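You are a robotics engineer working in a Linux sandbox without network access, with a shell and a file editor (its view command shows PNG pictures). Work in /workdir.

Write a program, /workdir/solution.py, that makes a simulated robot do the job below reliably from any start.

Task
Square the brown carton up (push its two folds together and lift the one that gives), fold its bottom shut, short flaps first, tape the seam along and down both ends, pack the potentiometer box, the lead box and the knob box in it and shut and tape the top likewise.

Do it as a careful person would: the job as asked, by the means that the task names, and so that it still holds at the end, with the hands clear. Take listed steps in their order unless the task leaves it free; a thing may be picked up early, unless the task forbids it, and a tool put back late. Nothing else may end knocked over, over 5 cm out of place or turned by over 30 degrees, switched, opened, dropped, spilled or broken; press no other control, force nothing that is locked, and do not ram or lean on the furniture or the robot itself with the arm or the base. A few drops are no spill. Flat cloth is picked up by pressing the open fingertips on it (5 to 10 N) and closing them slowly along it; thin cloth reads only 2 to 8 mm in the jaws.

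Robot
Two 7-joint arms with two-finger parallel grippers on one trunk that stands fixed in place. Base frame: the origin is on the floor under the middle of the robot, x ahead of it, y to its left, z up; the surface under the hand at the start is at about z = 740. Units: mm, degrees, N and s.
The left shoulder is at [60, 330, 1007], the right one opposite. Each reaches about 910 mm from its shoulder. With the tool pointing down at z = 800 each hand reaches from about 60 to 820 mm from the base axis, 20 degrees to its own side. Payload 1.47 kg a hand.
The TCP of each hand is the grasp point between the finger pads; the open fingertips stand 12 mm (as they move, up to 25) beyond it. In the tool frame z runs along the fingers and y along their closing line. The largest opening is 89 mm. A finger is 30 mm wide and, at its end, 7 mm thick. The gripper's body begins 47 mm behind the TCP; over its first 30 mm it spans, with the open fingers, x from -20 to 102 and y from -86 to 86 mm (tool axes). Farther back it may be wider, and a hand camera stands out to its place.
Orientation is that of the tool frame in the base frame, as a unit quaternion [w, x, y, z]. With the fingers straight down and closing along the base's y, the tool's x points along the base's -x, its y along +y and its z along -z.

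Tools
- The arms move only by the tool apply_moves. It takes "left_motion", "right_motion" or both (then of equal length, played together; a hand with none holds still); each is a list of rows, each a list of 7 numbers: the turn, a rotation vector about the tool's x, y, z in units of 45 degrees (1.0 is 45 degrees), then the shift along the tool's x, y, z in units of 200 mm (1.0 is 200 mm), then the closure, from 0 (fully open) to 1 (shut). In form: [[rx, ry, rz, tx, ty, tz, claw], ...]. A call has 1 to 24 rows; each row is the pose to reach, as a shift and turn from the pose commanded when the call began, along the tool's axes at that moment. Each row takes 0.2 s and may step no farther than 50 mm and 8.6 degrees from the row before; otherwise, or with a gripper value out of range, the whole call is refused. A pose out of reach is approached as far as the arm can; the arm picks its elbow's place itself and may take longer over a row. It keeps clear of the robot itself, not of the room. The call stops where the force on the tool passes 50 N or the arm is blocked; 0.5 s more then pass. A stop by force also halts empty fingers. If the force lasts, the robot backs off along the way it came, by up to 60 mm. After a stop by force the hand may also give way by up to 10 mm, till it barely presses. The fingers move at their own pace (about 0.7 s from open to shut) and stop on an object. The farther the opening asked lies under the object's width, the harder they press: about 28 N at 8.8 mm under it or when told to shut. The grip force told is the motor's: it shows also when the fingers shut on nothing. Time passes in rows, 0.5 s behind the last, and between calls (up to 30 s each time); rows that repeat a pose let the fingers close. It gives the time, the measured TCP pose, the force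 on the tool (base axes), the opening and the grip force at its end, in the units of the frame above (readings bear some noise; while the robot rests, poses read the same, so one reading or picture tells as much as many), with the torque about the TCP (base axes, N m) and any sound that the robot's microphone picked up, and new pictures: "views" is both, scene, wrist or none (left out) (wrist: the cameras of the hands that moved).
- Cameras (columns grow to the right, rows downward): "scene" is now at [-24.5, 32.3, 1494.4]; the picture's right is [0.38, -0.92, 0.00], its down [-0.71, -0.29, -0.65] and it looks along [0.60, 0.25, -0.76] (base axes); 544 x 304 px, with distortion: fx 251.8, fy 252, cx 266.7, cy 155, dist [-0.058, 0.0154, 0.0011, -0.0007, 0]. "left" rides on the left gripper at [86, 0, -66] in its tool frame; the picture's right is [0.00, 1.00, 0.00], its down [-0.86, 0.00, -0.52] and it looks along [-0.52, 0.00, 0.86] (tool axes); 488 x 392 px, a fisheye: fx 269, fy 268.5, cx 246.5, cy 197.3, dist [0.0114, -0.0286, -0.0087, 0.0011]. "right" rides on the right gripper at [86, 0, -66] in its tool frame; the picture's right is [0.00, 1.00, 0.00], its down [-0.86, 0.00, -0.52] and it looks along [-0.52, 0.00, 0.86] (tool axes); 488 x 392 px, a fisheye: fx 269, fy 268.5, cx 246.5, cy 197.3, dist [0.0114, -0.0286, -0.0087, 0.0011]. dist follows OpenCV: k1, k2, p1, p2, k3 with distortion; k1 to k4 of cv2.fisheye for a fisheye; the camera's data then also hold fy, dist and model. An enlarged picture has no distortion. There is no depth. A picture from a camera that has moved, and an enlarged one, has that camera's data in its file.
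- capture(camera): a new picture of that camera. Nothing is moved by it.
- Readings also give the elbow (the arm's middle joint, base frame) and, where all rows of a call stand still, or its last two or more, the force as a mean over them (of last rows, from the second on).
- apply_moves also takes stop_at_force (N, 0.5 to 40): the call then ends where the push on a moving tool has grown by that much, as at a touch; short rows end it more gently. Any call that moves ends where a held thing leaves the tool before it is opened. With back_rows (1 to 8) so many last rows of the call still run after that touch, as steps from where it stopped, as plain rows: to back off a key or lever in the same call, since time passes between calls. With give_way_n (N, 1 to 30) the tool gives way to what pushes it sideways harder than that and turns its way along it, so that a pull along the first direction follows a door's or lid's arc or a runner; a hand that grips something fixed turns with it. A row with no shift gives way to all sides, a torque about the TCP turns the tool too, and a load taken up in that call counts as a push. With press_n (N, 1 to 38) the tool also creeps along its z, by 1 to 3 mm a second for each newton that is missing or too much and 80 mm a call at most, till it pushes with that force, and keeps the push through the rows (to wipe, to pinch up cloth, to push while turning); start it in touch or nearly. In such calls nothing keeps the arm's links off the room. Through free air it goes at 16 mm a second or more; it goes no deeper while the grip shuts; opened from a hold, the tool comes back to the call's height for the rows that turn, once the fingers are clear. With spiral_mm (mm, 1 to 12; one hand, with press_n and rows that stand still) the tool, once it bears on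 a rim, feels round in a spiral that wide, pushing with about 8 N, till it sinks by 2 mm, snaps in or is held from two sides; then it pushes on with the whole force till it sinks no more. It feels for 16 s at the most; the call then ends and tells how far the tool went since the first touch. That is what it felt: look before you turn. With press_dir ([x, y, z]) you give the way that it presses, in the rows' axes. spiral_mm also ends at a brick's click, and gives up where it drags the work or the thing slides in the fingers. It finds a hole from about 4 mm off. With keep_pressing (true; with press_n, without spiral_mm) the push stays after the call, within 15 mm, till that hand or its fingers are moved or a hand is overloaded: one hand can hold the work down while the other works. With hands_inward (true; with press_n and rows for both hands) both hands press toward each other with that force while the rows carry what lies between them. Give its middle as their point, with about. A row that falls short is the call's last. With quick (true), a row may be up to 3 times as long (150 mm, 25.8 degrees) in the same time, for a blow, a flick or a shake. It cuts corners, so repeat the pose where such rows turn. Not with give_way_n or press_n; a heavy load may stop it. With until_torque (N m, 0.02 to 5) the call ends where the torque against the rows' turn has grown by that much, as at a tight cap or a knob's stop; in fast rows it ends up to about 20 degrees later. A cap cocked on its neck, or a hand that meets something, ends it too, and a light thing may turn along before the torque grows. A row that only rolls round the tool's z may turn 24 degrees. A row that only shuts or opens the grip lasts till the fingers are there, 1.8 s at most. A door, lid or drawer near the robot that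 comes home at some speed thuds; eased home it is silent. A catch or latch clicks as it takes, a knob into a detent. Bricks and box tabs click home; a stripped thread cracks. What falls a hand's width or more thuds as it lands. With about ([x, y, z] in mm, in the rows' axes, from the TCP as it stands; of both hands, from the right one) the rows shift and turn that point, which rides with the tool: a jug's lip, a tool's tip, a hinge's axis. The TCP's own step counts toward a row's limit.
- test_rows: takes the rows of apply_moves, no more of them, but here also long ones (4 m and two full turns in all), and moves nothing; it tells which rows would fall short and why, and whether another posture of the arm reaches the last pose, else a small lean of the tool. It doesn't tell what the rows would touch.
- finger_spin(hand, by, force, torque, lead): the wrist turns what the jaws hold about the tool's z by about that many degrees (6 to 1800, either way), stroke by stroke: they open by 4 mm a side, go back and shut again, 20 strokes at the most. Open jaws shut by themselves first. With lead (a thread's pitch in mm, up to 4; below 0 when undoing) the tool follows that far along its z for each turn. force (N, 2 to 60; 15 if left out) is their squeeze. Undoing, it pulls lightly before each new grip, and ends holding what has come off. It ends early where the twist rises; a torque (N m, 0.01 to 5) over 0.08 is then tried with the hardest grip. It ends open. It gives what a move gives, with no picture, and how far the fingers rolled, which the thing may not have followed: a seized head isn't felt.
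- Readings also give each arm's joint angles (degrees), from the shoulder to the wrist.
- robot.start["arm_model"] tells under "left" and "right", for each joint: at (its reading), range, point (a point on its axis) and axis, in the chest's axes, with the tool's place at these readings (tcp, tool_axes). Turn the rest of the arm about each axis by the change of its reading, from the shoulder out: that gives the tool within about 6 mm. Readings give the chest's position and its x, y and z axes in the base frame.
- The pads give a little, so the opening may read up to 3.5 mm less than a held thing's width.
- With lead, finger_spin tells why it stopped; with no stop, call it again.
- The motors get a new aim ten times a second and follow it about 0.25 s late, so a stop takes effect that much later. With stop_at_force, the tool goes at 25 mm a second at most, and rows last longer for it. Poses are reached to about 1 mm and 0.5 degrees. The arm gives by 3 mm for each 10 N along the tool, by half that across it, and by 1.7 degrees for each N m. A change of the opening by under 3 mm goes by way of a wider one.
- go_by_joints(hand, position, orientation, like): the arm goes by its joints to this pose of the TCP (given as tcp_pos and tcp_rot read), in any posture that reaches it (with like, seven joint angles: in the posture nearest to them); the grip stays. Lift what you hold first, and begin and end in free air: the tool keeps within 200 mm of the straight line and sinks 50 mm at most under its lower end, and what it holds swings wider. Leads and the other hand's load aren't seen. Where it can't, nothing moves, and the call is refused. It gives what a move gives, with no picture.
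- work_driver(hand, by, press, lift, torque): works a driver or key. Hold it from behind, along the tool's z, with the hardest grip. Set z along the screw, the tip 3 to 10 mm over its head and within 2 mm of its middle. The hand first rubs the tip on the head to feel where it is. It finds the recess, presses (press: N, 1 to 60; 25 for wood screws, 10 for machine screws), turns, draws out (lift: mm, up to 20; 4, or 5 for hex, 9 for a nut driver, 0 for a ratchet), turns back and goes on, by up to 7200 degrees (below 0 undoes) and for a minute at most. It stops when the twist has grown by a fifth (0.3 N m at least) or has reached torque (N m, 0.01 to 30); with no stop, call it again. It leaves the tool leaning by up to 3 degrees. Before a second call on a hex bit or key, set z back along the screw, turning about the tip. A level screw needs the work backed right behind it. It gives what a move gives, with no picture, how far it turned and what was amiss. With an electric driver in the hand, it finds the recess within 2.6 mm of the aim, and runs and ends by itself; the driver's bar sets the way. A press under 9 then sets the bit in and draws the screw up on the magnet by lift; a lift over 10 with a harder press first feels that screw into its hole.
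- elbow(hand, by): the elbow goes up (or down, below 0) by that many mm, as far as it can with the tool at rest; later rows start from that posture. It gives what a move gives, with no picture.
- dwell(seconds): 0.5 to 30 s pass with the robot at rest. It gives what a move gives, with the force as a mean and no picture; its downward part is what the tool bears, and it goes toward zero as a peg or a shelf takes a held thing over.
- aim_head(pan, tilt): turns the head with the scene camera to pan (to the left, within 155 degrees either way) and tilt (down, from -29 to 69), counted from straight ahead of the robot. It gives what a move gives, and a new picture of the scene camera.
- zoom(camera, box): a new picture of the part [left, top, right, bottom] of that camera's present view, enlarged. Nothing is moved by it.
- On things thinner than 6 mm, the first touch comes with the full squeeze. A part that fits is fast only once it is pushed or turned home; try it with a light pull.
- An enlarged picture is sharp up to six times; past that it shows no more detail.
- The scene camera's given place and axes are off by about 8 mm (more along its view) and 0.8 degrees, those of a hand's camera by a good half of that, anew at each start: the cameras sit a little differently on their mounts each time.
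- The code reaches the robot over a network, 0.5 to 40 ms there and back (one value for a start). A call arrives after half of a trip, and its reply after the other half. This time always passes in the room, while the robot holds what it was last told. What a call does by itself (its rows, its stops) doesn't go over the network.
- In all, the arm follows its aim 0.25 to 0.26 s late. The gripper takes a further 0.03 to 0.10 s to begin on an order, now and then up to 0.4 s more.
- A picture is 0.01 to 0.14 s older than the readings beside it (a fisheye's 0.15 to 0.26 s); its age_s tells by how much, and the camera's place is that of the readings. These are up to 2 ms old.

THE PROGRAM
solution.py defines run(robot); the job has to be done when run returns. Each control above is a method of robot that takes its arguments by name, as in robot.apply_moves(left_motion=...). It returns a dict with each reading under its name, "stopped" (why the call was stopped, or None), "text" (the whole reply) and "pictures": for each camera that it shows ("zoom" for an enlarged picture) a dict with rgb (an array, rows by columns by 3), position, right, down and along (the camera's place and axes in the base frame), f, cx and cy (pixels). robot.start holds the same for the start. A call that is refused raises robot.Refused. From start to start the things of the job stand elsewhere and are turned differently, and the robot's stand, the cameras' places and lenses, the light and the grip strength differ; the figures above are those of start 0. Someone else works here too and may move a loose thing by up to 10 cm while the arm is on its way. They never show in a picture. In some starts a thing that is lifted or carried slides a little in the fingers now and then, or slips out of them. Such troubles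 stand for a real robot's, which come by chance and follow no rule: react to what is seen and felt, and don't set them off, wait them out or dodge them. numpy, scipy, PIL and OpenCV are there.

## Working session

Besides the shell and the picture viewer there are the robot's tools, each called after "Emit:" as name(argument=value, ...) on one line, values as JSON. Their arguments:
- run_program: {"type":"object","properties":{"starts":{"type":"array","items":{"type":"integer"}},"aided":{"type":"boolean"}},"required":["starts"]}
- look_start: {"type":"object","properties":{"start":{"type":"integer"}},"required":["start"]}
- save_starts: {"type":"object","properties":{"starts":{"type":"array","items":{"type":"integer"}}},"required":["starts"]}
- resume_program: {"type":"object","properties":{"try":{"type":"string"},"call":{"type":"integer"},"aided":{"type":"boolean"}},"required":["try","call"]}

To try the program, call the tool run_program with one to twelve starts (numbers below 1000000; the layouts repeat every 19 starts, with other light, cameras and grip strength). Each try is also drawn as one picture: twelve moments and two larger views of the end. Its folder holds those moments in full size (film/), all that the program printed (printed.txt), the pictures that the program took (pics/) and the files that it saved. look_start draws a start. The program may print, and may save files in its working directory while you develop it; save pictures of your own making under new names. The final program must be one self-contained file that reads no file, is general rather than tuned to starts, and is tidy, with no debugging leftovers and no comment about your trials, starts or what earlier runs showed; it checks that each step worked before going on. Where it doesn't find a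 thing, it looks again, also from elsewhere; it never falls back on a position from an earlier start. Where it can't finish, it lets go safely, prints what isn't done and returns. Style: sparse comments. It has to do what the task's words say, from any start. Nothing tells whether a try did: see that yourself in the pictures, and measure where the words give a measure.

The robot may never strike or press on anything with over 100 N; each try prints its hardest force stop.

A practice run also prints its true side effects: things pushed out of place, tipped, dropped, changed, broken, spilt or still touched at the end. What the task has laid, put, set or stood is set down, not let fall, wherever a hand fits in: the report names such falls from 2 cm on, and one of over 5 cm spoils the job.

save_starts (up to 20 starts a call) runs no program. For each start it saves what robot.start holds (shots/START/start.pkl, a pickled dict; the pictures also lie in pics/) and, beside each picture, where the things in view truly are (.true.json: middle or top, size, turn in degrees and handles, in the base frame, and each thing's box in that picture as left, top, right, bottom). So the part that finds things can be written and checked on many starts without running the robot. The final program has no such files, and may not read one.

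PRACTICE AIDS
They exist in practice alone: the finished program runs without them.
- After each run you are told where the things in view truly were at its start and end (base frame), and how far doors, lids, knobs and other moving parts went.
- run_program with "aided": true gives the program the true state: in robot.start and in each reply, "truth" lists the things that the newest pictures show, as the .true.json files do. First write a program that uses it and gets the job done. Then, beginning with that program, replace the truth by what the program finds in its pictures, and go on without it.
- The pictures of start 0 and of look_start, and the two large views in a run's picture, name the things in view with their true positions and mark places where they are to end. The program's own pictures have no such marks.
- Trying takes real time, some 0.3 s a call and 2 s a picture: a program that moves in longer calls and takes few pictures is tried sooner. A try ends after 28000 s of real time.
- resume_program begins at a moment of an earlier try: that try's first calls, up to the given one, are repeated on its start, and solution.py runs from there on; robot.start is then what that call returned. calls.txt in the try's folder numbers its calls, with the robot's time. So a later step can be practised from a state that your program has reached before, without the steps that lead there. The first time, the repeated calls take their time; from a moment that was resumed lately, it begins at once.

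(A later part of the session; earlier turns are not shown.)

View /tmp/m.png

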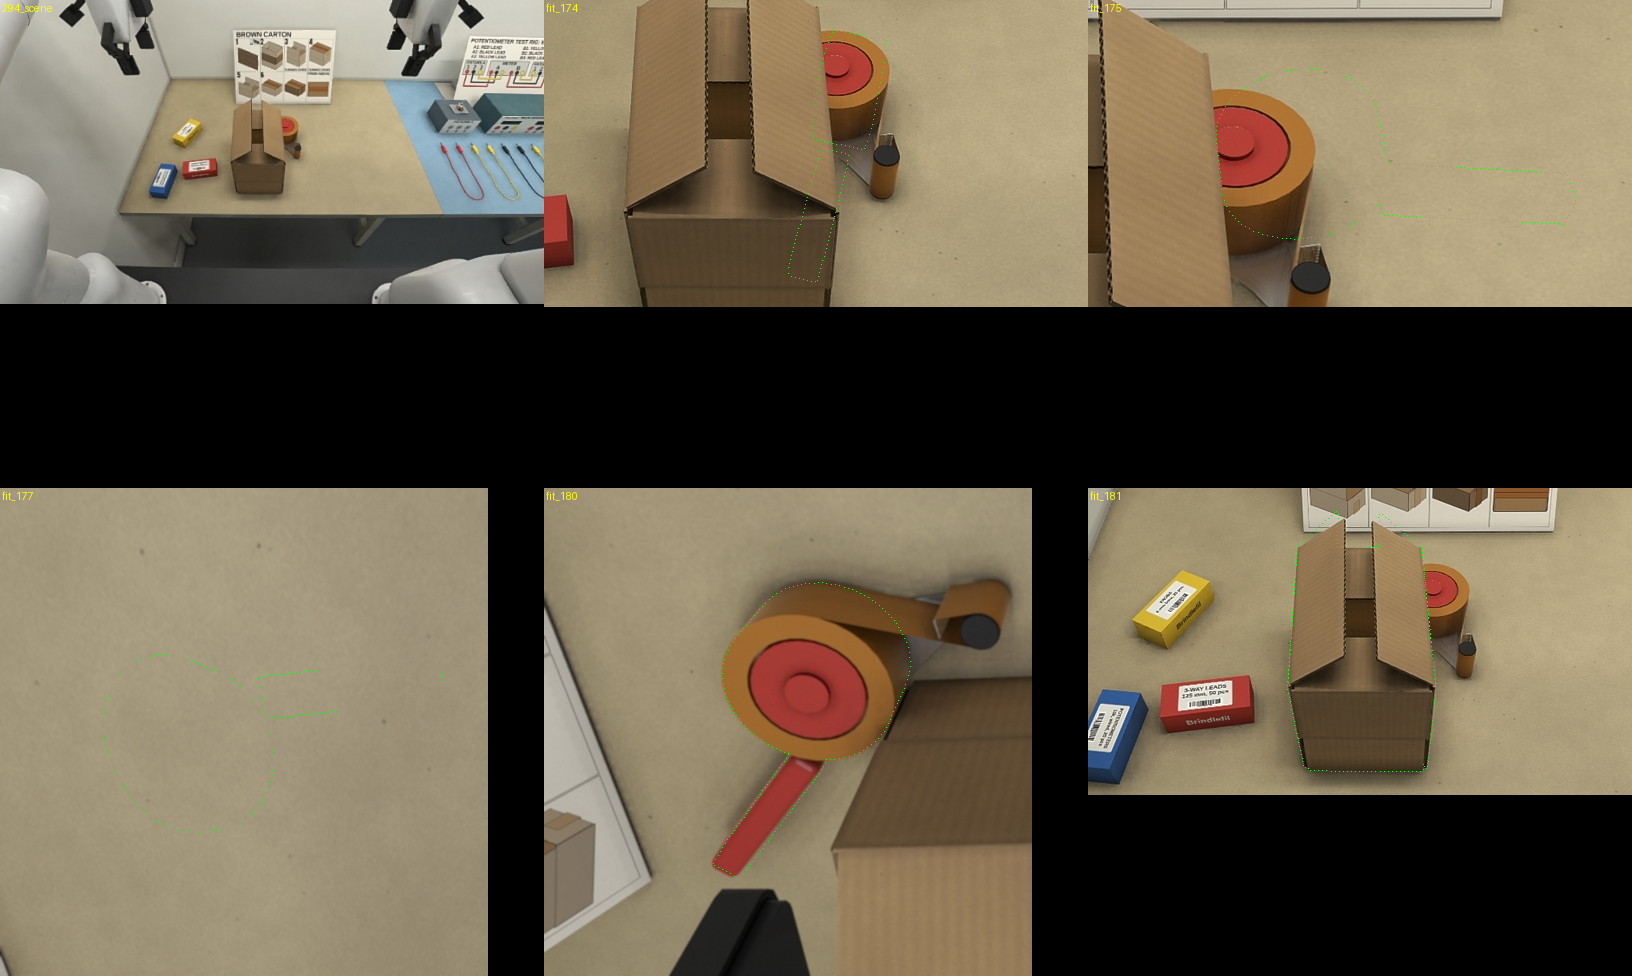

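```bash
cd /workdir; ls dev; wc -l dev/*.py solution.py
```

```text
core.py
dbg.py
dev.py
dry.py
e1.py
e2.py
e_flaps.py
ed.py
exp_square.py
eyes.py
job.py
job2.py
job3.py
kin.py
last.sh
mk.sh
mont.py
off.py
old
plan.py
run.py
see.py
x.py
   240 dev/core.py
    83 dev/dbg.py
   125 dev/dev.py
   124 dev/dry.py
    34 dev/e1.py
    17 dev/e2.py
    36 dev/e_flaps.py
     6 dev/ed.py
    50 dev/exp_square.py
   167 dev/eyes.py
   397 dev/job.py
   344 dev/job2.py
   111 dev/job3.py
    75 dev/kin.py
    16 dev/mont.py
    50 dev/off.py
    32 dev/plan.py
    88 dev/run.py
   192 dev/see.py
    45 dev/x.py
  1788 solution.py
  4020 total
```

```bash
cd /workdir; cat dev/job2.py
```

```text
    def fold_short(self, deepest):
        """Bends the short upper flaps in by deepest; they spring back to little over half of that."""
        A = self.arms
        self.see_standing()

        def at(a, off=0.0, up=0.0):
            lean = np.interp(a, [110, 165], [0.1, 0])
            return {h: on_flap(112 * s * X + (47 + up) * Z, s * X, a, np.interp(a, [0, 90], [64, 53]),
                               tool((0.12 + lean - lean * s) * X - 0.12 * s * Y - Z, s * X), off) for h, s in SIDE.items()}
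        clear = {h: moved(w, 60 * SIDE[h] * Y + 20 * Z) for h, w in at(0, 0, 45).items()}
        F = self.approach(both(at(0, 18, 45), at(0, 18, 28), at(90), at(deepest), clear), self.middle)
        A.move(frame=F, **both(at(0, 15), *[at(a) for a in np.arange(0, 111, 10)]), stop_at_force=20)
        self.flaps[:2] = 0.55 * deepest
        A.play(frame=F, **both(*[at(a) for a in np.linspace(112, deepest, 9)]), stop_at_force=10)
        state(self, "short"); snap(self)
        A.call("dwell", seconds=3)
        A.move(frame=F, **both(*[at(a) for a in np.linspace(deepest - 10, 0.5 * deepest, 7)], at(0.5 * deepest, 0, 30), at(0, 0, 45), clear))
        self.stand_back()
        self.see_standing((12, 12, 5, 5))
        if self.flaps[:2].min() < 40:
            raise Failed("the short flaps aren't folded")

    def fold_long(self):
        """Folds the long flaps, which spring back to about half-way. They jam on the edges of short flaps that
        stand proud, so such flaps are held down, first by a hand and then by the first long flap."""
        A = self.arms
        self.see_standing((1, 1, 15, 15))
        in_turn, self.proud = self.proud, True
        by_hand = in_turn and self.flaps[2:].max() < 25
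        start = [long_flap(0, max(-self.flaps[2:].min(), 0), up) for up in (65, 42, 0)]
        arc = both(start[2], *[long_flap(a) for a in np.linspace(0, 98, 14)], long_flap(98))
        paths = both(*start, long_flap(90), long_flap(0, 15, 65))
        hold = [on_tips([0, 36, z], leaning(Y, 6), 89) for z in (190, 140, 85, 43)]
        if by_hand:
            paths["left"] = [*hold, hold[0], *paths["left"]]
        F = self.approach(paths, self.middle)
        if by_hand:
            A.move(frame=F, left=hold[2:], mm=15, stop_at_force=20)
            A.move(frame=F, right=arc["right"], stop_at_force=18)
            state(self, "tucked"); snap(self)
            A.move(frame=F, left=hold[2::-1] + paths["left"][5:7], mm=30)
            A.move(frame=F, left=arc["left"], stop_at_force=18)
        elif in_turn:
            for h in HANDS[::1 if self.flaps[2] > self.flaps[3] else -1]:
                A.move(frame=F, **{h: arc[h]}, stop_at_force=18)
        else:
            A.move(frame=F, **arc, stop_at_force=16)
        self.flaps[:] = 90, 90, 45, 45
        state(self, "long"); snap(self)
        A.move(frame=F, **both(*[long_flap(a) for a in (80, 70, 60, 50, 40)], long_flap(0, 15, 65)))
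        self.stand_back()
        self.see_standing((1, 1, 15, 15))
        if self.flaps[2:].min() < 28:
            raise Failed("the long flaps aren't folded")

    def shut(self, deepest):
        self.attempt(self.fold_short, deepest)
        self.proud = deepest < 150
        self.attempt(self.fold_long, tries=4)

    def hand_for(self, gun):
        """The right hand's pose that puts the held gun at a frame."""
        origin, axes = self.held or GRIP
        R = gun[1] @ axes.T
        return gun[0] - R @ origin, R

    def see_gun(self):
        """The gun's pose, the model that it fits and, if it stands on its edge, the side that its hub is on."""
        E = self.eyes
        for camera in ("scene", "right", "left"):
            fits = []
            for model, side in [(gun_model, 0), *FALLEN]:
                sound = model is gun_model
                pose = E.find("gun" if sound else "fallen gun", model, self.gun, turns=range(-180, 180, 10), known=sound, cameras=[camera])
                if pose is not None and E.shows("red", placed(model, pose)[1].mean(0), camera):
                    note(self, "tape gun", np.r_[pose, len(fits), side, sound])
                    fits.append((E.share, pose, model, side))
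                    if E.share > SURE["gun"]:
                        break
            if fits:
                return max(fits, key=lambda found: found[0])[1:]
        raise Failed("the tape gun can't be seen")

    def tidy_gun(self):
        """Gives the gun's pose once it lies in its place, hub up."""
        for _ in range(10):
            self.stand_back()
            gun, model, side = self.see_gun()
            if model is gun_model:
                moved_by_others = not self.astray and not alike(gun, self.gun, 25)
                if moved_by_others and self.arms.plan("right", self.gun_way(gun), -50)[0] < 120:
                    self.gun = gun
                if alike(gun, self.gun, 25):
                    self.astray = False
                    return gun
            self.astray = True
            self.see_standing()
            if side:
                self.topple_gun(placed(model, gun)[0].mean(0), frame_at(gun)[1], side)
            elif model is gun_model:
                self.drag_gun(gun, -17, self.gun)
            elif alike(gun, self.clearing, 30):
                self.right_gun(gun)
            else:
                self.drag_gun(gun, 17, self.clearing)
        raise Failed("the tape gun isn't back in its place")

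    def stances(self, point, along):
        """Hands and tool axes for closing across a direction at a point, the upright ones first."""
        away = unit(point - frame_at(self.carton, point[2] - TABLE)[0])
        for lean, h, camera in itertools.product((0, 15, 30, -15), HANDS[::-1], (along, -along)):
            inward = unit((self.arms.chain[h].point[0] - point) * [1, 1, 0])
            yield h, leaning(camera, 0, math.tan(math.radians(lean)) * (inward if lean > 0 else -away))

    def pinch_gun(self, ways):
        """Of the (hand, waypoints from a grip on), takes the first that the arm follows well and clear of the carton,
        and shuts the hand at its grip."""
        A, F = self.arms, frame_at(self.carton)
        for h, (grip, *way) in ways:
            path = [moved(grip, 150 * Z), grip, *way]
            hand = (np.vstack([np.r_[HAND * [1, 0.85, 1], WRIST] @ w[1].T + w[0] for w in path]) - F[0]) @ F[1]
            gap = (np.abs(hand) - [114, 80, self.middle + 105]).max(1).min()
            if gap > 0 and hand[:, 2].min() > 35 and A.plan(h, from_above(path))[0] < 150:
                note(self, "reach " + h, np.r_[len(way), grip[1][:, 2] * 10])
                A.prepare(h, from_above(path))
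                A.hover(**{h: [path[0], moved(grip, 60 * Z)]})
                A.move(**{h: [grip]}, mm=5, stop_at_force=10)
                A.move(**{h: [(*grip[:2], 1.0)] * 2})
                state(self, "pinched")
                return h, [w[:2] for w in way]
        raise Failed("the tape gun lies out of reach")

    def topple_gun(self, roll, axes, side):
        """Takes a gun that stands on its edge by the top of its roll and tips it over, if it can be onto its plate."""
        def tipping(R, hub):
            grip, edge = on_tips(roll + 14 * Z, R, 89), np.r_[roll[:2], TABLE] - 27 * hub
            way = [framed((edge, turn(np.cross(hub, Z), a)), moved(grip, -edge)) for a in range(0, 46, 9)]
            return way + [moved(way[-1], -60 * way[-1][1][:, 2]), (way[-1][0] + 160 * Z, R)]
        h, way = self.pinch_gun((h, tipping(R, s * axes[:, 1])) for s in (side, -side) for h, R in self.stances(roll, axes[:, 0]))
        self.arms.play(**{h: way[:-2]}, stop_at_force=15)
        self.arms.forget(h)
        self.arms.move(**{h: [(None, None, 0.0)] * 3 + way[-2:]}, mm=10)

    def drag_gun(self, gun, b, goal):
        """Slides the gun by its handle, which lies at b, out from the carton and towards a pose, as far as a hand can follow."""
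        A, (origin, axes), yaw = self.arms, frame_at(gun), gun[2] + wrapped(goal[2] - gun[2])
        leftmost = origin[1] + (block((-153, 155), (-62, 62), (0,)) @ axes[1]).max()
        clear = gun - max(leftmost - self.carton[1] + 100, 0) * Y * (gun[1] > goal[1] + 40)
        via = self.clearing if abs(yaw - gun[2]) > 30 else goal
        stops = [gun, clear, np.r_[via[:2], gun[2]], np.r_[via[:2], yaw], np.r_[goal[:2], yaw]]
        frames = [frame_at(pose) for p, q in zip(stops, stops[1:]) for pose in np.linspace(p, q, 1 + math.ceil(np.abs((q - p) * [1, 1, 2]).max() / 25))[1:]]

        def slide(a, R, share):
            grip = on_tips(np.array([a, b, 10.0]), axes.T @ R, 55)
            way = [framed(frame, moved(grip, 3 * Z)) for frame in frames[:math.ceil(share * len(frames))]]
            return [framed((origin, axes), grip), *way, moved(way[-1], 120 * Z)]
        h, way = self.pinch_gun((h, slide(a, R, share)) for share in (1, 0.65, 0.4, 0.2)
                                for h, R in self.stances(origin, axes[:, 0]) for a in (-85, -130, -56))
        if A.width(h) > 15:
            A.play(**{h: way[:-1]}, stop_at_force=15, holding=True)
        state(self, "dragged")
        A.forget(h)
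        A.move(**{h: [(None, None, closure(55))] * 3 + [(A.cmd[h][0] + 120 * Z,)]}, mm=20)

    def right_gun(self, gun):
        """Rolls an upset gun sideways just over the table, well past its edge, so that it settles on its plate."""
        A, axes = self.arms, frame_at(gun)[1]
        above, near, grip = self.gun_way(beside(gun, 34))[:3]
        parts = np.vstack([drum(90, -26, 56, (-29, 29)), drum(197, 34, 14, (-29, 29)), block((-98,), (-11, 11), (-15, 15))])

        def rolled(t, up):
            Q = turn(Y, 36 * t) @ turn(X, 128 * t)
            return np.r_[grip[0][:2], TABLE + up - (parts @ Q[2]).min()], axes @ Q @ axes.T @ grip[1]
        way = [rolled(t, 15) for t in np.linspace(0, 1, 16)]
        off = [moved(way[-1], axes @ by) for by in ([-25, -45, 0], [-40, -110, 0], [40, -110, 110])]
        A.prepare("right", [above, grip, *way, *off], wrist=-50)
        A.hover(right=[(*near, closure(60))])
        A.move(right=[grip], mm=5, stop_at_force=10)
        A.move(right=[(*grip, 1.0)] * 2)
        state(self, "right gun pinched")
        try:
            if abs(A.width("right") - 22) < 4:
                A.move(right=way, mm=10, deg=5, holding=True, stop_at_force=25)
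                state(self, "rolled"); peep(self, "scene")
                A.play(right=[rolled(1, -12)], mm=3, stop_at_force=3, holding=True)
                state(self, "touched %.0f" % (A.pos("right") - way[-1][0])[2])
                A.move(right=[(None, None, 0.0)] * 3 + off[:2], mm=8)
                peep(self, "scene")
                A.move(right=off[2:])
        finally:
            A.forget("right")
            self.release_gun()

    def gun_way(self, gun):
        """The hand's way down to the lying gun and up with it, forward so that the wrist stays off the shoulder."""
        F = frame_at(gun)
        p, R = self.hand_for(F)
        return [(p + F[1] @ by, R) for by in ([70, 0, 100], [12, 0, 42], [0, 0, 0], [10, 0, 25], [60, 0, 65])] + GUN_WAY + [self.hand_for(ON_SHOW)]

    def grip_gun(self):
        """Grips the gun, and gives the way up."""
        A = self.arms
        for _ in range(4):
            gun = self.tidy_gun()
            above, near, grip, *up = way = self.gun_way(gun)
            A.prepare("right", way, wrist=-50)
            A.hover(right=[(*near, closure(60))])
            if self.unmoved("gun", gun_model, gun, ("right", "scene")):
                A.move(right=[grip], mm=5, stop_at_force=10)
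                A.move(right=[(*grip, 1.0)] * 2)
                state(self, "gripped")
                if abs(A.width("right") - 22) < 4:
                    self.held, self.astray = GRIP, True
                    return up
                A.move(right=[(*grip, closure(60))] * 2 + [near])
            A.move(right=[above])
        raise Failed("the tape gun can't be gripped")

    def pick_gun(self):
        A, way = self.arms, self.grip_gun()
        A.move(right=way[:1], mm=10, holding=True)
        A.hover(right=way[1:] + way[-1:] * 2, mm=30, deg=6, holding=True)
        A.forget("right")
        self.shown = A.joints("right")
        self.check_grip()

    def check_grip(self):
        """Measures how the gun has slid and turned between the pads."""
        A, E = self.arms, self.eyes

        def held(v):
            return turn(Y, v[2]) @ GRIP[0] + GRIP[1] @ [v[0], 0, v[1]], turn(Y, v[2]) @ GRIP[1]

        def solids(v):
            origin, axes = framed(A.pose("right"), held(v))[:2]
            return [s @ axes.T + origin for s in gun_model()]
        pic = E.close_up(solids([0, 0, 0]), 40)
        values, share = fit([colour(pic, "gun")], lambda v: [[project(pic, s) for s in solids(v)]], np.zeros(3), [10, 3, 4], REACHES)
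        note_grip(self, pic, solids(values), values, share, held(values))
        if share > 0.15:
            # the plate hides the root of the handle, which draws the fit towards the nose
            self.held = held(values - [3.4, 0, 0])

    def put_gun(self):
        A = self.arms
        _, _, (p, R), *way = self.gun_way(self.gun)
        if self.shown is not None:
            A.move(right=way[-1:], mm=30, deg=6, holding=True)
            A.jump("right", *way[-1], self.shown)
            A.move(right=GUN_WAY[::-1], mm=30, deg=6, holding=True)
        A.hover(right=way[1::-1], mm=30, deg=6, holding=True)
        A.play(right=[(p + 8 * Z, R), (p - 10 * Z, R)], mm=3, stop_at_force=4, holding=True)
        state(self, "gun down %.1f" % (A.pos("right") - p)[2])
        self.release_gun()

    def release_gun(self):
        A = self.arms
        self.held = self.shown = None
        A.sync("right")
        p, R = A.cmd["right"]
        away = np.clip(HIGH - p[2], 40, 110) * Z + 70 * R[:, 2] * [1, 1, 0] * (p[2] < 800)
        A.move(right=[(p, R, closure(60))] * 3 + [(p + 40 * Z + 0.15 * away * [1, 1, 0],), (p + away, R, 0.0)], mm=20)
        A.jump_upright("right", READY["right"], OUTWARD["right"], 15)

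    def lay_tape(self):
        """Rolls the tape up the far wall, along the seam and down the near wall."""
        A = self.arms
        if self.astray:
            self.tidy_gun()
        self.straighten(18)
        self.pick_gun()
        lean, upright, rest = leaning(X, -35), tool(-Z, X), self.flaps[2:].min()

        def hold(a, press=0.0):
            return on_tips([-60, 0, 53 + 54 * math.cos(math.radians(a)) - press], lean, min(154 - 108 * math.sin(math.radians(a)), 89))

        def back(x, y, z):
            return np.array([x + 15, y, z + tip(89)]), upright, 0.0
        aside = [moved(hold(90), [-15, 0, 40]), moved(hold(90), [-15, 150, 90])]
        behind = [back(60, 170, 150), back(122, 120, 110), back(122, 0, 90), back(122, 0, 10)]
        F = self.approach({"left": [moved(hold(rest), 90 * Z), moved(hold(rest), 30 * Z), hold(90), *aside]}, self.middle)
        A.move(frame=F, left=[moved(hold(rest), 10 * Z), *[hold(a) for a in np.linspace(rest, 90, 6)], hold(90, 5)], mm=8, stop_at_force=25)
        state(self, "held"); snap(self)
        run = TapeRun(self, F)
        try:
            run.come_in()
            run.roll((113.7, TAIL, 0, 3, 88))
            for z in (TAIL, 24, 42):
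                run.roll((113.7, z, 0, 5, 88))
            run.roll((113.7, 48.8, 0, 5, 88), (113.7, 48.8, 30, 5, 87), (110, 52.8, 60, 5, 86), (110, 52.8, 90, 6, 85), (105, 52.8, 90, 6, 84))
            for x in (85, 60, 35):
                run.roll((x, 52.8, 90, 7, 82))
            if "rip" not in A.heard:
                raise Failed("no tape comes off the roll")
            self.flaps[:] = 90
            A.move(frame=F, left=aside)
            self.stand_back("left")
            for x, phi in ((10, 74), (-15, 64), (-40, 54), (-65, 46), (-85, 42)):
                run.roll((x, 52.8, 90, 6, phi))
            A.prepare("left", from_above([framed(F, w) for w in behind]))
            A.hover(frame=F, left=behind[:3])
            begun = self.shows_tape(self.eyes.look("left"), F, [114, 0, 16], [114, 0, 40])
            A.move(frame=F, left=[behind[3], back(114, 0, 10)], mm=10)
            state(self, "backed"); snap(self)
            run.offset[0] = min(run.offset[0] + 2, 1)
            run.roll((-100, 52.8, 90, 4.5, 42))
            run.roll((-110, 52.8, 90, 4, 42), (-110, 52.8, 120, 4, 42))
            run.roll((-113.7, 48.8, 150, 4, 42))
            run.roll((-113.7, 48.8, 180, 4, 42), (-113.7, 44, 180, 4, 42))
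            for z in (36, 26, 16):
                run.roll((-113.7, z, 180, 4.5, 42))
            self.laid = begun
            run.finish()
        finally:
            run.leave()
        A.back_out("left")
        self.stand_back("left")
        self.put_gun()

    def tape(self):
        if not self.laid:
            self.lay_tape()
        begun, self.laid = self.laid, False
        self.see_standing((1, 1, 10, 10))
        if self.flaps[2:].min() < 80:
            raise Failed("the tape doesn't hold the flaps down")
        pic, F = self.eyes.close_up(placed(lambda: self.shape, self.carton), 10), frame_at(self.carton, self.middle)
        if not (begun and self.shows_tape(pic, F, [-102, 0, 53], [102, 0, 53]) and self.shows_tape(pic, F, [-114, 0, 16], [-114, 0, 40])):
            raise Failed("the tape can't be seen all along the seam and down both ends")

    def shows_tape(self, pic, frame, start, end):
        """Whether a line on the carton is of a deeper brown than the card on both sides of it."""
        line = np.linspace(start, end, 25)
        tints = [sample(pic["tint"], project(pic, (line + y * Y) @ frame[1].T + frame[0])[None])[0, :, :2].sum(1) for y in (-42, -8, 8, 42)]
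        contrast = np.minimum(tints[1] - tints[0], tints[2] - tints[3])
        note_tape(self, pic, frame, line, contrast)
        return np.mean(contrast > 0.15) > 0.85

    def seal(self):
        try:
            self.attempt(self.tape, tries=6)
        finally:
            self.attempt(self.tidy_gun)
```

```bash
cd /workdir; cat dev/core.py dev/kin.py
```

```text
import itertools
import math
import re

import cv2
import numpy as np
from scipy.spatial.transform import Rotation as Rot

HANDS = ("left", "right")
X, Y, Z = np.eye(3)
SIDE = {"left": 1, "right": -1}
TABLE, HIGH, WALL = 740.0, 1080.0, 455.0


class Failed(Exception):
    pass


class Slipped(Failed):
    pass


class Refusal(Failed):
    pass


def unit(v):
    v = np.asarray(v, float)
    return v / np.linalg.norm(v)


def turn(axis, deg):
    return Rot.from_rotvec(unit(axis) * math.radians(deg)).as_matrix()


def tool(z, x):
    """Tool axes with the fingers along z and the camera's side towards x."""
    z = unit(z)
    x = unit(np.asarray(x, float) - z * np.dot(x, z))
    return np.column_stack([x, np.cross(z, x), z])


def from_quat(q):
    return Rot.from_quat([q[1], q[2], q[3], q[0]]).as_matrix()


def to_quat(R):
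    q = Rot.from_matrix(R).as_quat()
    return [float(q[3]), float(q[0]), float(q[1]), float(q[2])]


def rotvec(R):
    return Rot.from_matrix(R).as_rotvec(degrees=True)


def wrapped(angle, period=360):
    return (angle + period / 2) % period - period / 2


def ramp(value, off, on):
    return np.clip((value - off) / (on - off), 0, 1)


class Arms:
    def __init__(self, robot):
        self.robot = robot
        self.now = dict(robot.start)
        self.chain = {h: Chain(robot.start, h) for h in HANDS}
        self.cmd = {h: self.pose(h) for h in HANDS}
        self.claw = {h: closure(self.width(h)) for h in HANDS}
        self.trail, self.heard = [], ""

    def pose(self, h):
        return np.array(self.now[h + "_tcp_pos"], float), from_quat(self.now[h + "_tcp_rot"])

    def pos(self, h):
        return self.pose(h)[0]

    def width(self, h):
        return self.now[h + "_width"]

    def force(self, h):
        return np.array(self.now[h + "_wrist_force"], float)

    def joints(self, h):
        return np.array(self.now[h + "_joint angles"], float)

    def call(self, name, **kw):
        try:
            reply = getattr(self.robot, name)(**kw)
        except self.robot.Refused as why:
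            raise Refusal(f"{name} was refused: {why}") from None
        self.now.update(reply)
        self.heard += " ".join(re.findall(r"heard: .*", reply["text"]))
        return reply

    def sync(self, *hands):
        """Later moves count from where the hands truly are, which takes out the arms' own errors."""
        for h in hands or HANDS:
            self.cmd[h] = self.pose(h)

    def jump(self, h, p, R, joints, splits=2):
        try:
            why = self.call("go_by_joints", hand=h, position=p.tolist(), orientation=to_quat(R), like=[float(v) for v in joints])["stopped"]
        except Refusal:
            if not splits:
                raise
            middle = (self.joints(h) + joints) / 2
            self.jump(h, *self.chain[h].forward(middle)[:2], middle, splits - 1)
            return self.jump(h, p, R, joints, splits - 1)
        self.sync(h)
        self.forget(h)
        if why:
            raise stop(why)

    def jump_upright(self, h, p, R, first):
        self.jump(h, p, R, self.chain[h].posture(p, R, first)[0])

    def plan(self, h, path, wrist=80):
        """The cost of a path, and the posture at its start that suits it best."""
        return self.chain[h].plan(self.steps({h: path}, 30, 8, {h: (*path[0][:2], 0.0)})[h], wrist)

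    def prepare(self, h, path, wrist=80):
        """Goes by joints to a path's start, with the elbow set for the rest of it."""
        cost, joints = self.plan(h, path, wrist)
        if cost > 600:
            raise Failed(f"the {h} hand can't reach its work")
        self.jump(h, *path[0][:2], joints)

    def steps(self, paths, mm, deg, last=None):
        """Cuts waypoints (position, axes, closure; None keeps) into rows that both hands share."""
        last = last or {h: (*self.cmd[h], self.claw[h]) for h in paths}
        out = {h: [] for h in paths}
        for i in range(max(len(p) for p in paths.values())):
            goal, n = {}, 1
            for h, path in paths.items():
                w = tuple(path[i]) + (None,) * 3 if i < len(path) else (None,) * 3
                goal[h] = tuple(last[h][k] if w[k] is None else w[k] for k in range(3))
                far = np.linalg.norm(goal[h][0] - last[h][0]) / mm
                wide = np.linalg.norm(rotvec(last[h][1].T @ goal[h][1])) / deg
                n = max(n, math.ceil(max(far, wide) - 1e-6))
            for h in paths:
                (p0, R0, _), (p1, R1, c) = last[h], goal[h]
                v = rotvec(R0.T @ R1)
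                for k in range(1, n + 1):
                    R = R0 @ Rot.from_rotvec(v * k / n, degrees=True).as_matrix()
                    out[h].append((p0 + (p1 - p0) * k / n, R, c))
                last[h] = goal[h]
        return out

    def rows(self, h, poses):
        p0, R0 = self.cmd[h]
        return [[*map(float, rotvec(R0.T @ R) / 45), *map(float, R0.T @ (p - p0) / 200), float(np.clip(c, 0, 1))]
                for p, R, c in poses]

    def play(self, mm=45.0, deg=8.0, frame=None, holding=False, **kw):
        """Plays waypoints, given in frame (origin, axes), and tells why they were stopped, if they were."""
        paths = {h: kw.pop(h) for h in HANDS if h in kw}
        if frame is not None:
            paths = {h: [framed(frame, w) for w in path] for h, path in paths.items()}
        poses = self.steps(paths, mm, deg)
        total, i, freed = len(next(iter(poses.values()))), 0, 0
        while i < total:
            size = math.ceil((total - i) / math.ceil((total - i) / 22))
            reply = self.call("apply_moves", **{h + "_motion": self.rows(h, poses[h][i:i + size]) for h in poses}, **kw)
            why, short = reply["stopped"], re.search(r".*out of reach.*", reply["text"])
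            row = re.search(r"row (\d+)", why or "")
            done = int(row.group(1)) - 1 if row else 0 if why else size
            self.trail += [{h: (*self.cmd[h], self.claw[h]) for h in poses}] + [{h: poses[h][k] for h in poses} for k in range(i, i + done - 1)]
            for h in poses:
                p, R, self.claw[h] = poses[h][i + size - 1]
                self.cmd[h] = self.pose(h) if why or short or "press_n" in kw else (p, R)
            if short:
                raise Failed(short.group(0))
            # a finger that comes free of what it pushed is reported like a lost load
            if why and "held thing" in why and not holding and freed < 8:
                i, freed = i + (done if row else size - 1), freed + 1
                rest = self.steps({h: poses[h][i:] for h in poses}, max(mm, 20), deg)
                poses, total, i = rest, len(next(iter(rest.values()))), 0
            elif why:
                return why
            else:
                i += size
        return None

    def move(self, **kw):
        why = self.play(**kw)
        if why:
            raise stop(why)

    def hover(self, **kw):
        self.move(**kw)
        self.sync(*[h for h in HANDS if h in kw])

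    def shift(self, by, *hands, **kw):
        self.move(**{h: [(self.cmd[h][0] + by,)] for h in hands}, **kw)

    def back_out(self, *hands):
        """Takes the hands back the way they came since they were last in the clear."""
        rows = [{h: row[h] for h in hands if h in row} for row in self.trail[::-1]]
        try:
            for moving, group in itertools.groupby(filter(None, rows), tuple):
                group = list(group)
                self.move(**{h: [row[h] for row in group] for h in moving})
        finally:
            self.forget(*hands)

    def forget(self, *hands):
        self.trail = [{h: w for h, w in row.items() if h not in hands} for row in self.trail if set(row) - set(hands)]


def stop(why):
    return (Slipped if "held thing" in why else Failed)(f"a move was stopped: {why}")


def framed(frame, waypoint):
    p, R, claw = (*waypoint, None, None)[:3]
    return frame[0] + frame[1] @ p, None if R is None else frame[1] @ R, claw


def overhead(waypoint):
    p, R = waypoint[:2]
    return np.array([np.clip(p[0], 380, 580), min(p[1], 330), max(p[2], HIGH)]), tool(-Z, R[:, 0])


def from_above(path):
    return [(overhead(path[0])[0], path[0][1]), *path, overhead(path[-1])]


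def frame_at(pose, height=0.0):
    return np.array([pose[0], pose[1], TABLE + height]), turn(Z, pose[2])


def tip(width):
    """How far the fingertips stand beyond the TCP at this opening."""
    return math.sqrt(3600 - (width / 2 - 6) ** 2) - 34.3


def closure(width):
    return 1 - width / 89


class Chain:
    """One arm's kinematics in the base frame."""

    def __init__(self, start, h):
        m = start["arm_model"][h]
        o, C = np.array(start["chest position"], float), np.array(start["chest axes"], float).T
        self.side = SIDE[h]
        self.at = np.array(m["at"], float)
        self.lo, self.hi = np.array(m["range"], float).T
        self.point = np.array(m["point"]) @ C.T + o
        self.axis = np.array([unit(C @ a) for a in np.array(m["axis"], float)])
        self.tcp = C @ np.array(m["tcp"]) + o
        self.axes = Rot.from_matrix(C @ np.array(m["tool_axes"]).T).as_matrix()

    def forward(self, q):
        R, t = np.eye(3), np.zeros(3)
        points, axes = [], []
        turns = Rot.from_rotvec(self.axis * np.radians(q - self.at)[:, None]).as_matrix()
        for p, a, Q in zip(self.point, self.axis, turns):
            points.append(R @ p + t)
            axes.append(R @ a)
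            t = R @ (p - Q @ p) + t
            R = R @ Q
        return R @ self.tcp + t, R @ self.axes, np.array(points), np.array(axes)

    def inverse(self, p, R, q, rounds=40, free=np.ones(7)):
        """The least change of the free joints that reaches the pose, and by how much it misses."""
        q = np.array(q, float)
        for left in range(rounds, -1, -1):
            p1, R1, points, axes = self.forward(q)
            e = np.r_[(p - p1) / 300, np.radians(rotvec(R @ R1.T))]
            if np.linalg.norm(e) < 2e-3 or not left:
                break
            J = np.r_[np.cross(axes, p1 - points).T / 300, axes.T] * free
            dq = np.degrees(J.T @ np.linalg.solve(J @ J.T + 3e-4 * np.eye(6), e))
            q = np.clip(q + dq * min(1, 15 / (np.abs(dq).max() + 1e-9)), self.lo + 1, self.hi - 1)
        return q, 300 * np.linalg.norm(e)

    def posture(self, p, R, first, wrist=80, second=None):
        """The posture for a pose with the first joint (or else the second) at that angle and the wrist bent that way, and its miss."""
        out = p - self.point[0]
        bearing = math.degrees(math.atan2(-self.side * out[1], out[0]))
        roll = wrapped(math.degrees(math.atan2(self.side * R[1, 0], R[0, 0])) + bearing)
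        seed = [first, second or 20, bearing - first, 140 - wrist / 3, 0, wrist, roll]
        return self.inverse(p, R, seed, free=np.arange(7) != (1 if second else 0))

    def strain(self, q, wall):
        """How near a posture is to the joints' ends, to a straight wrist, to the mast and to the wall on the left."""
        _, _, points, axes = self.forward(q)
        elbow, wrist = points[3], points[4]
        leftmost = max(elbow[1] + 100 * abs(axes[3, 1]) + 55, wrist[1] + 80)
        mast = min(np.hypot(*(elbow + (wrist - elbow) * t)[:2]) for t in (0, 0.3, 0.6, 1))
        return (4 * max(leftmost - wall, 0) + 2 * max(150 - mast, 0) + 6 * max(q[3] - 162, 0) + 0.25 * max(1230 - elbow[2], 0) + 0.3 * max(230 - self.side * elbow[1], 0)
                + 4 * max(12 - np.minimum(q - self.lo, self.hi - q).min(), 0) + max(25 - abs(q[5]), 0) + 6 * max(16 - q[1], 0) * (self.side > 0))

    def plan(self, poses, wrist=80):
        """The cost and the posture for the first pose from which the arm follows the others best."""
        wall = max(WALL, max(p[1] for p, *_ in poses) + 75)
        best = np.inf, None
        for first, second in [(a, None) for a in range(20 if self.side > 0 else -40, 161, 10)] + [(120, a) for a in range(15, 66, 5)]:
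            start, miss = self.posture(*poses[0][:2], first, wrist, second)
            if miss > 2 or self.side > 0 and start[1] < 3:
                continue
            q, worst, travel = start, 0.0, 0.0
            for p, R, _ in poses:
                new, miss = self.inverse(p, R, q, 4)
                worst = max(worst, self.strain(new, wall) + 20 * miss + 2 * max(np.abs(new - q).max() - 20, 0))
                travel, q = travel + 0.03 * np.linalg.norm(new - q), new
                if worst + travel > best[0]:
                    break
            else:
                best = min(best, (worst + travel + 200 * (q[5] < 0), start), key=lambda option: option[0])
        return best
```

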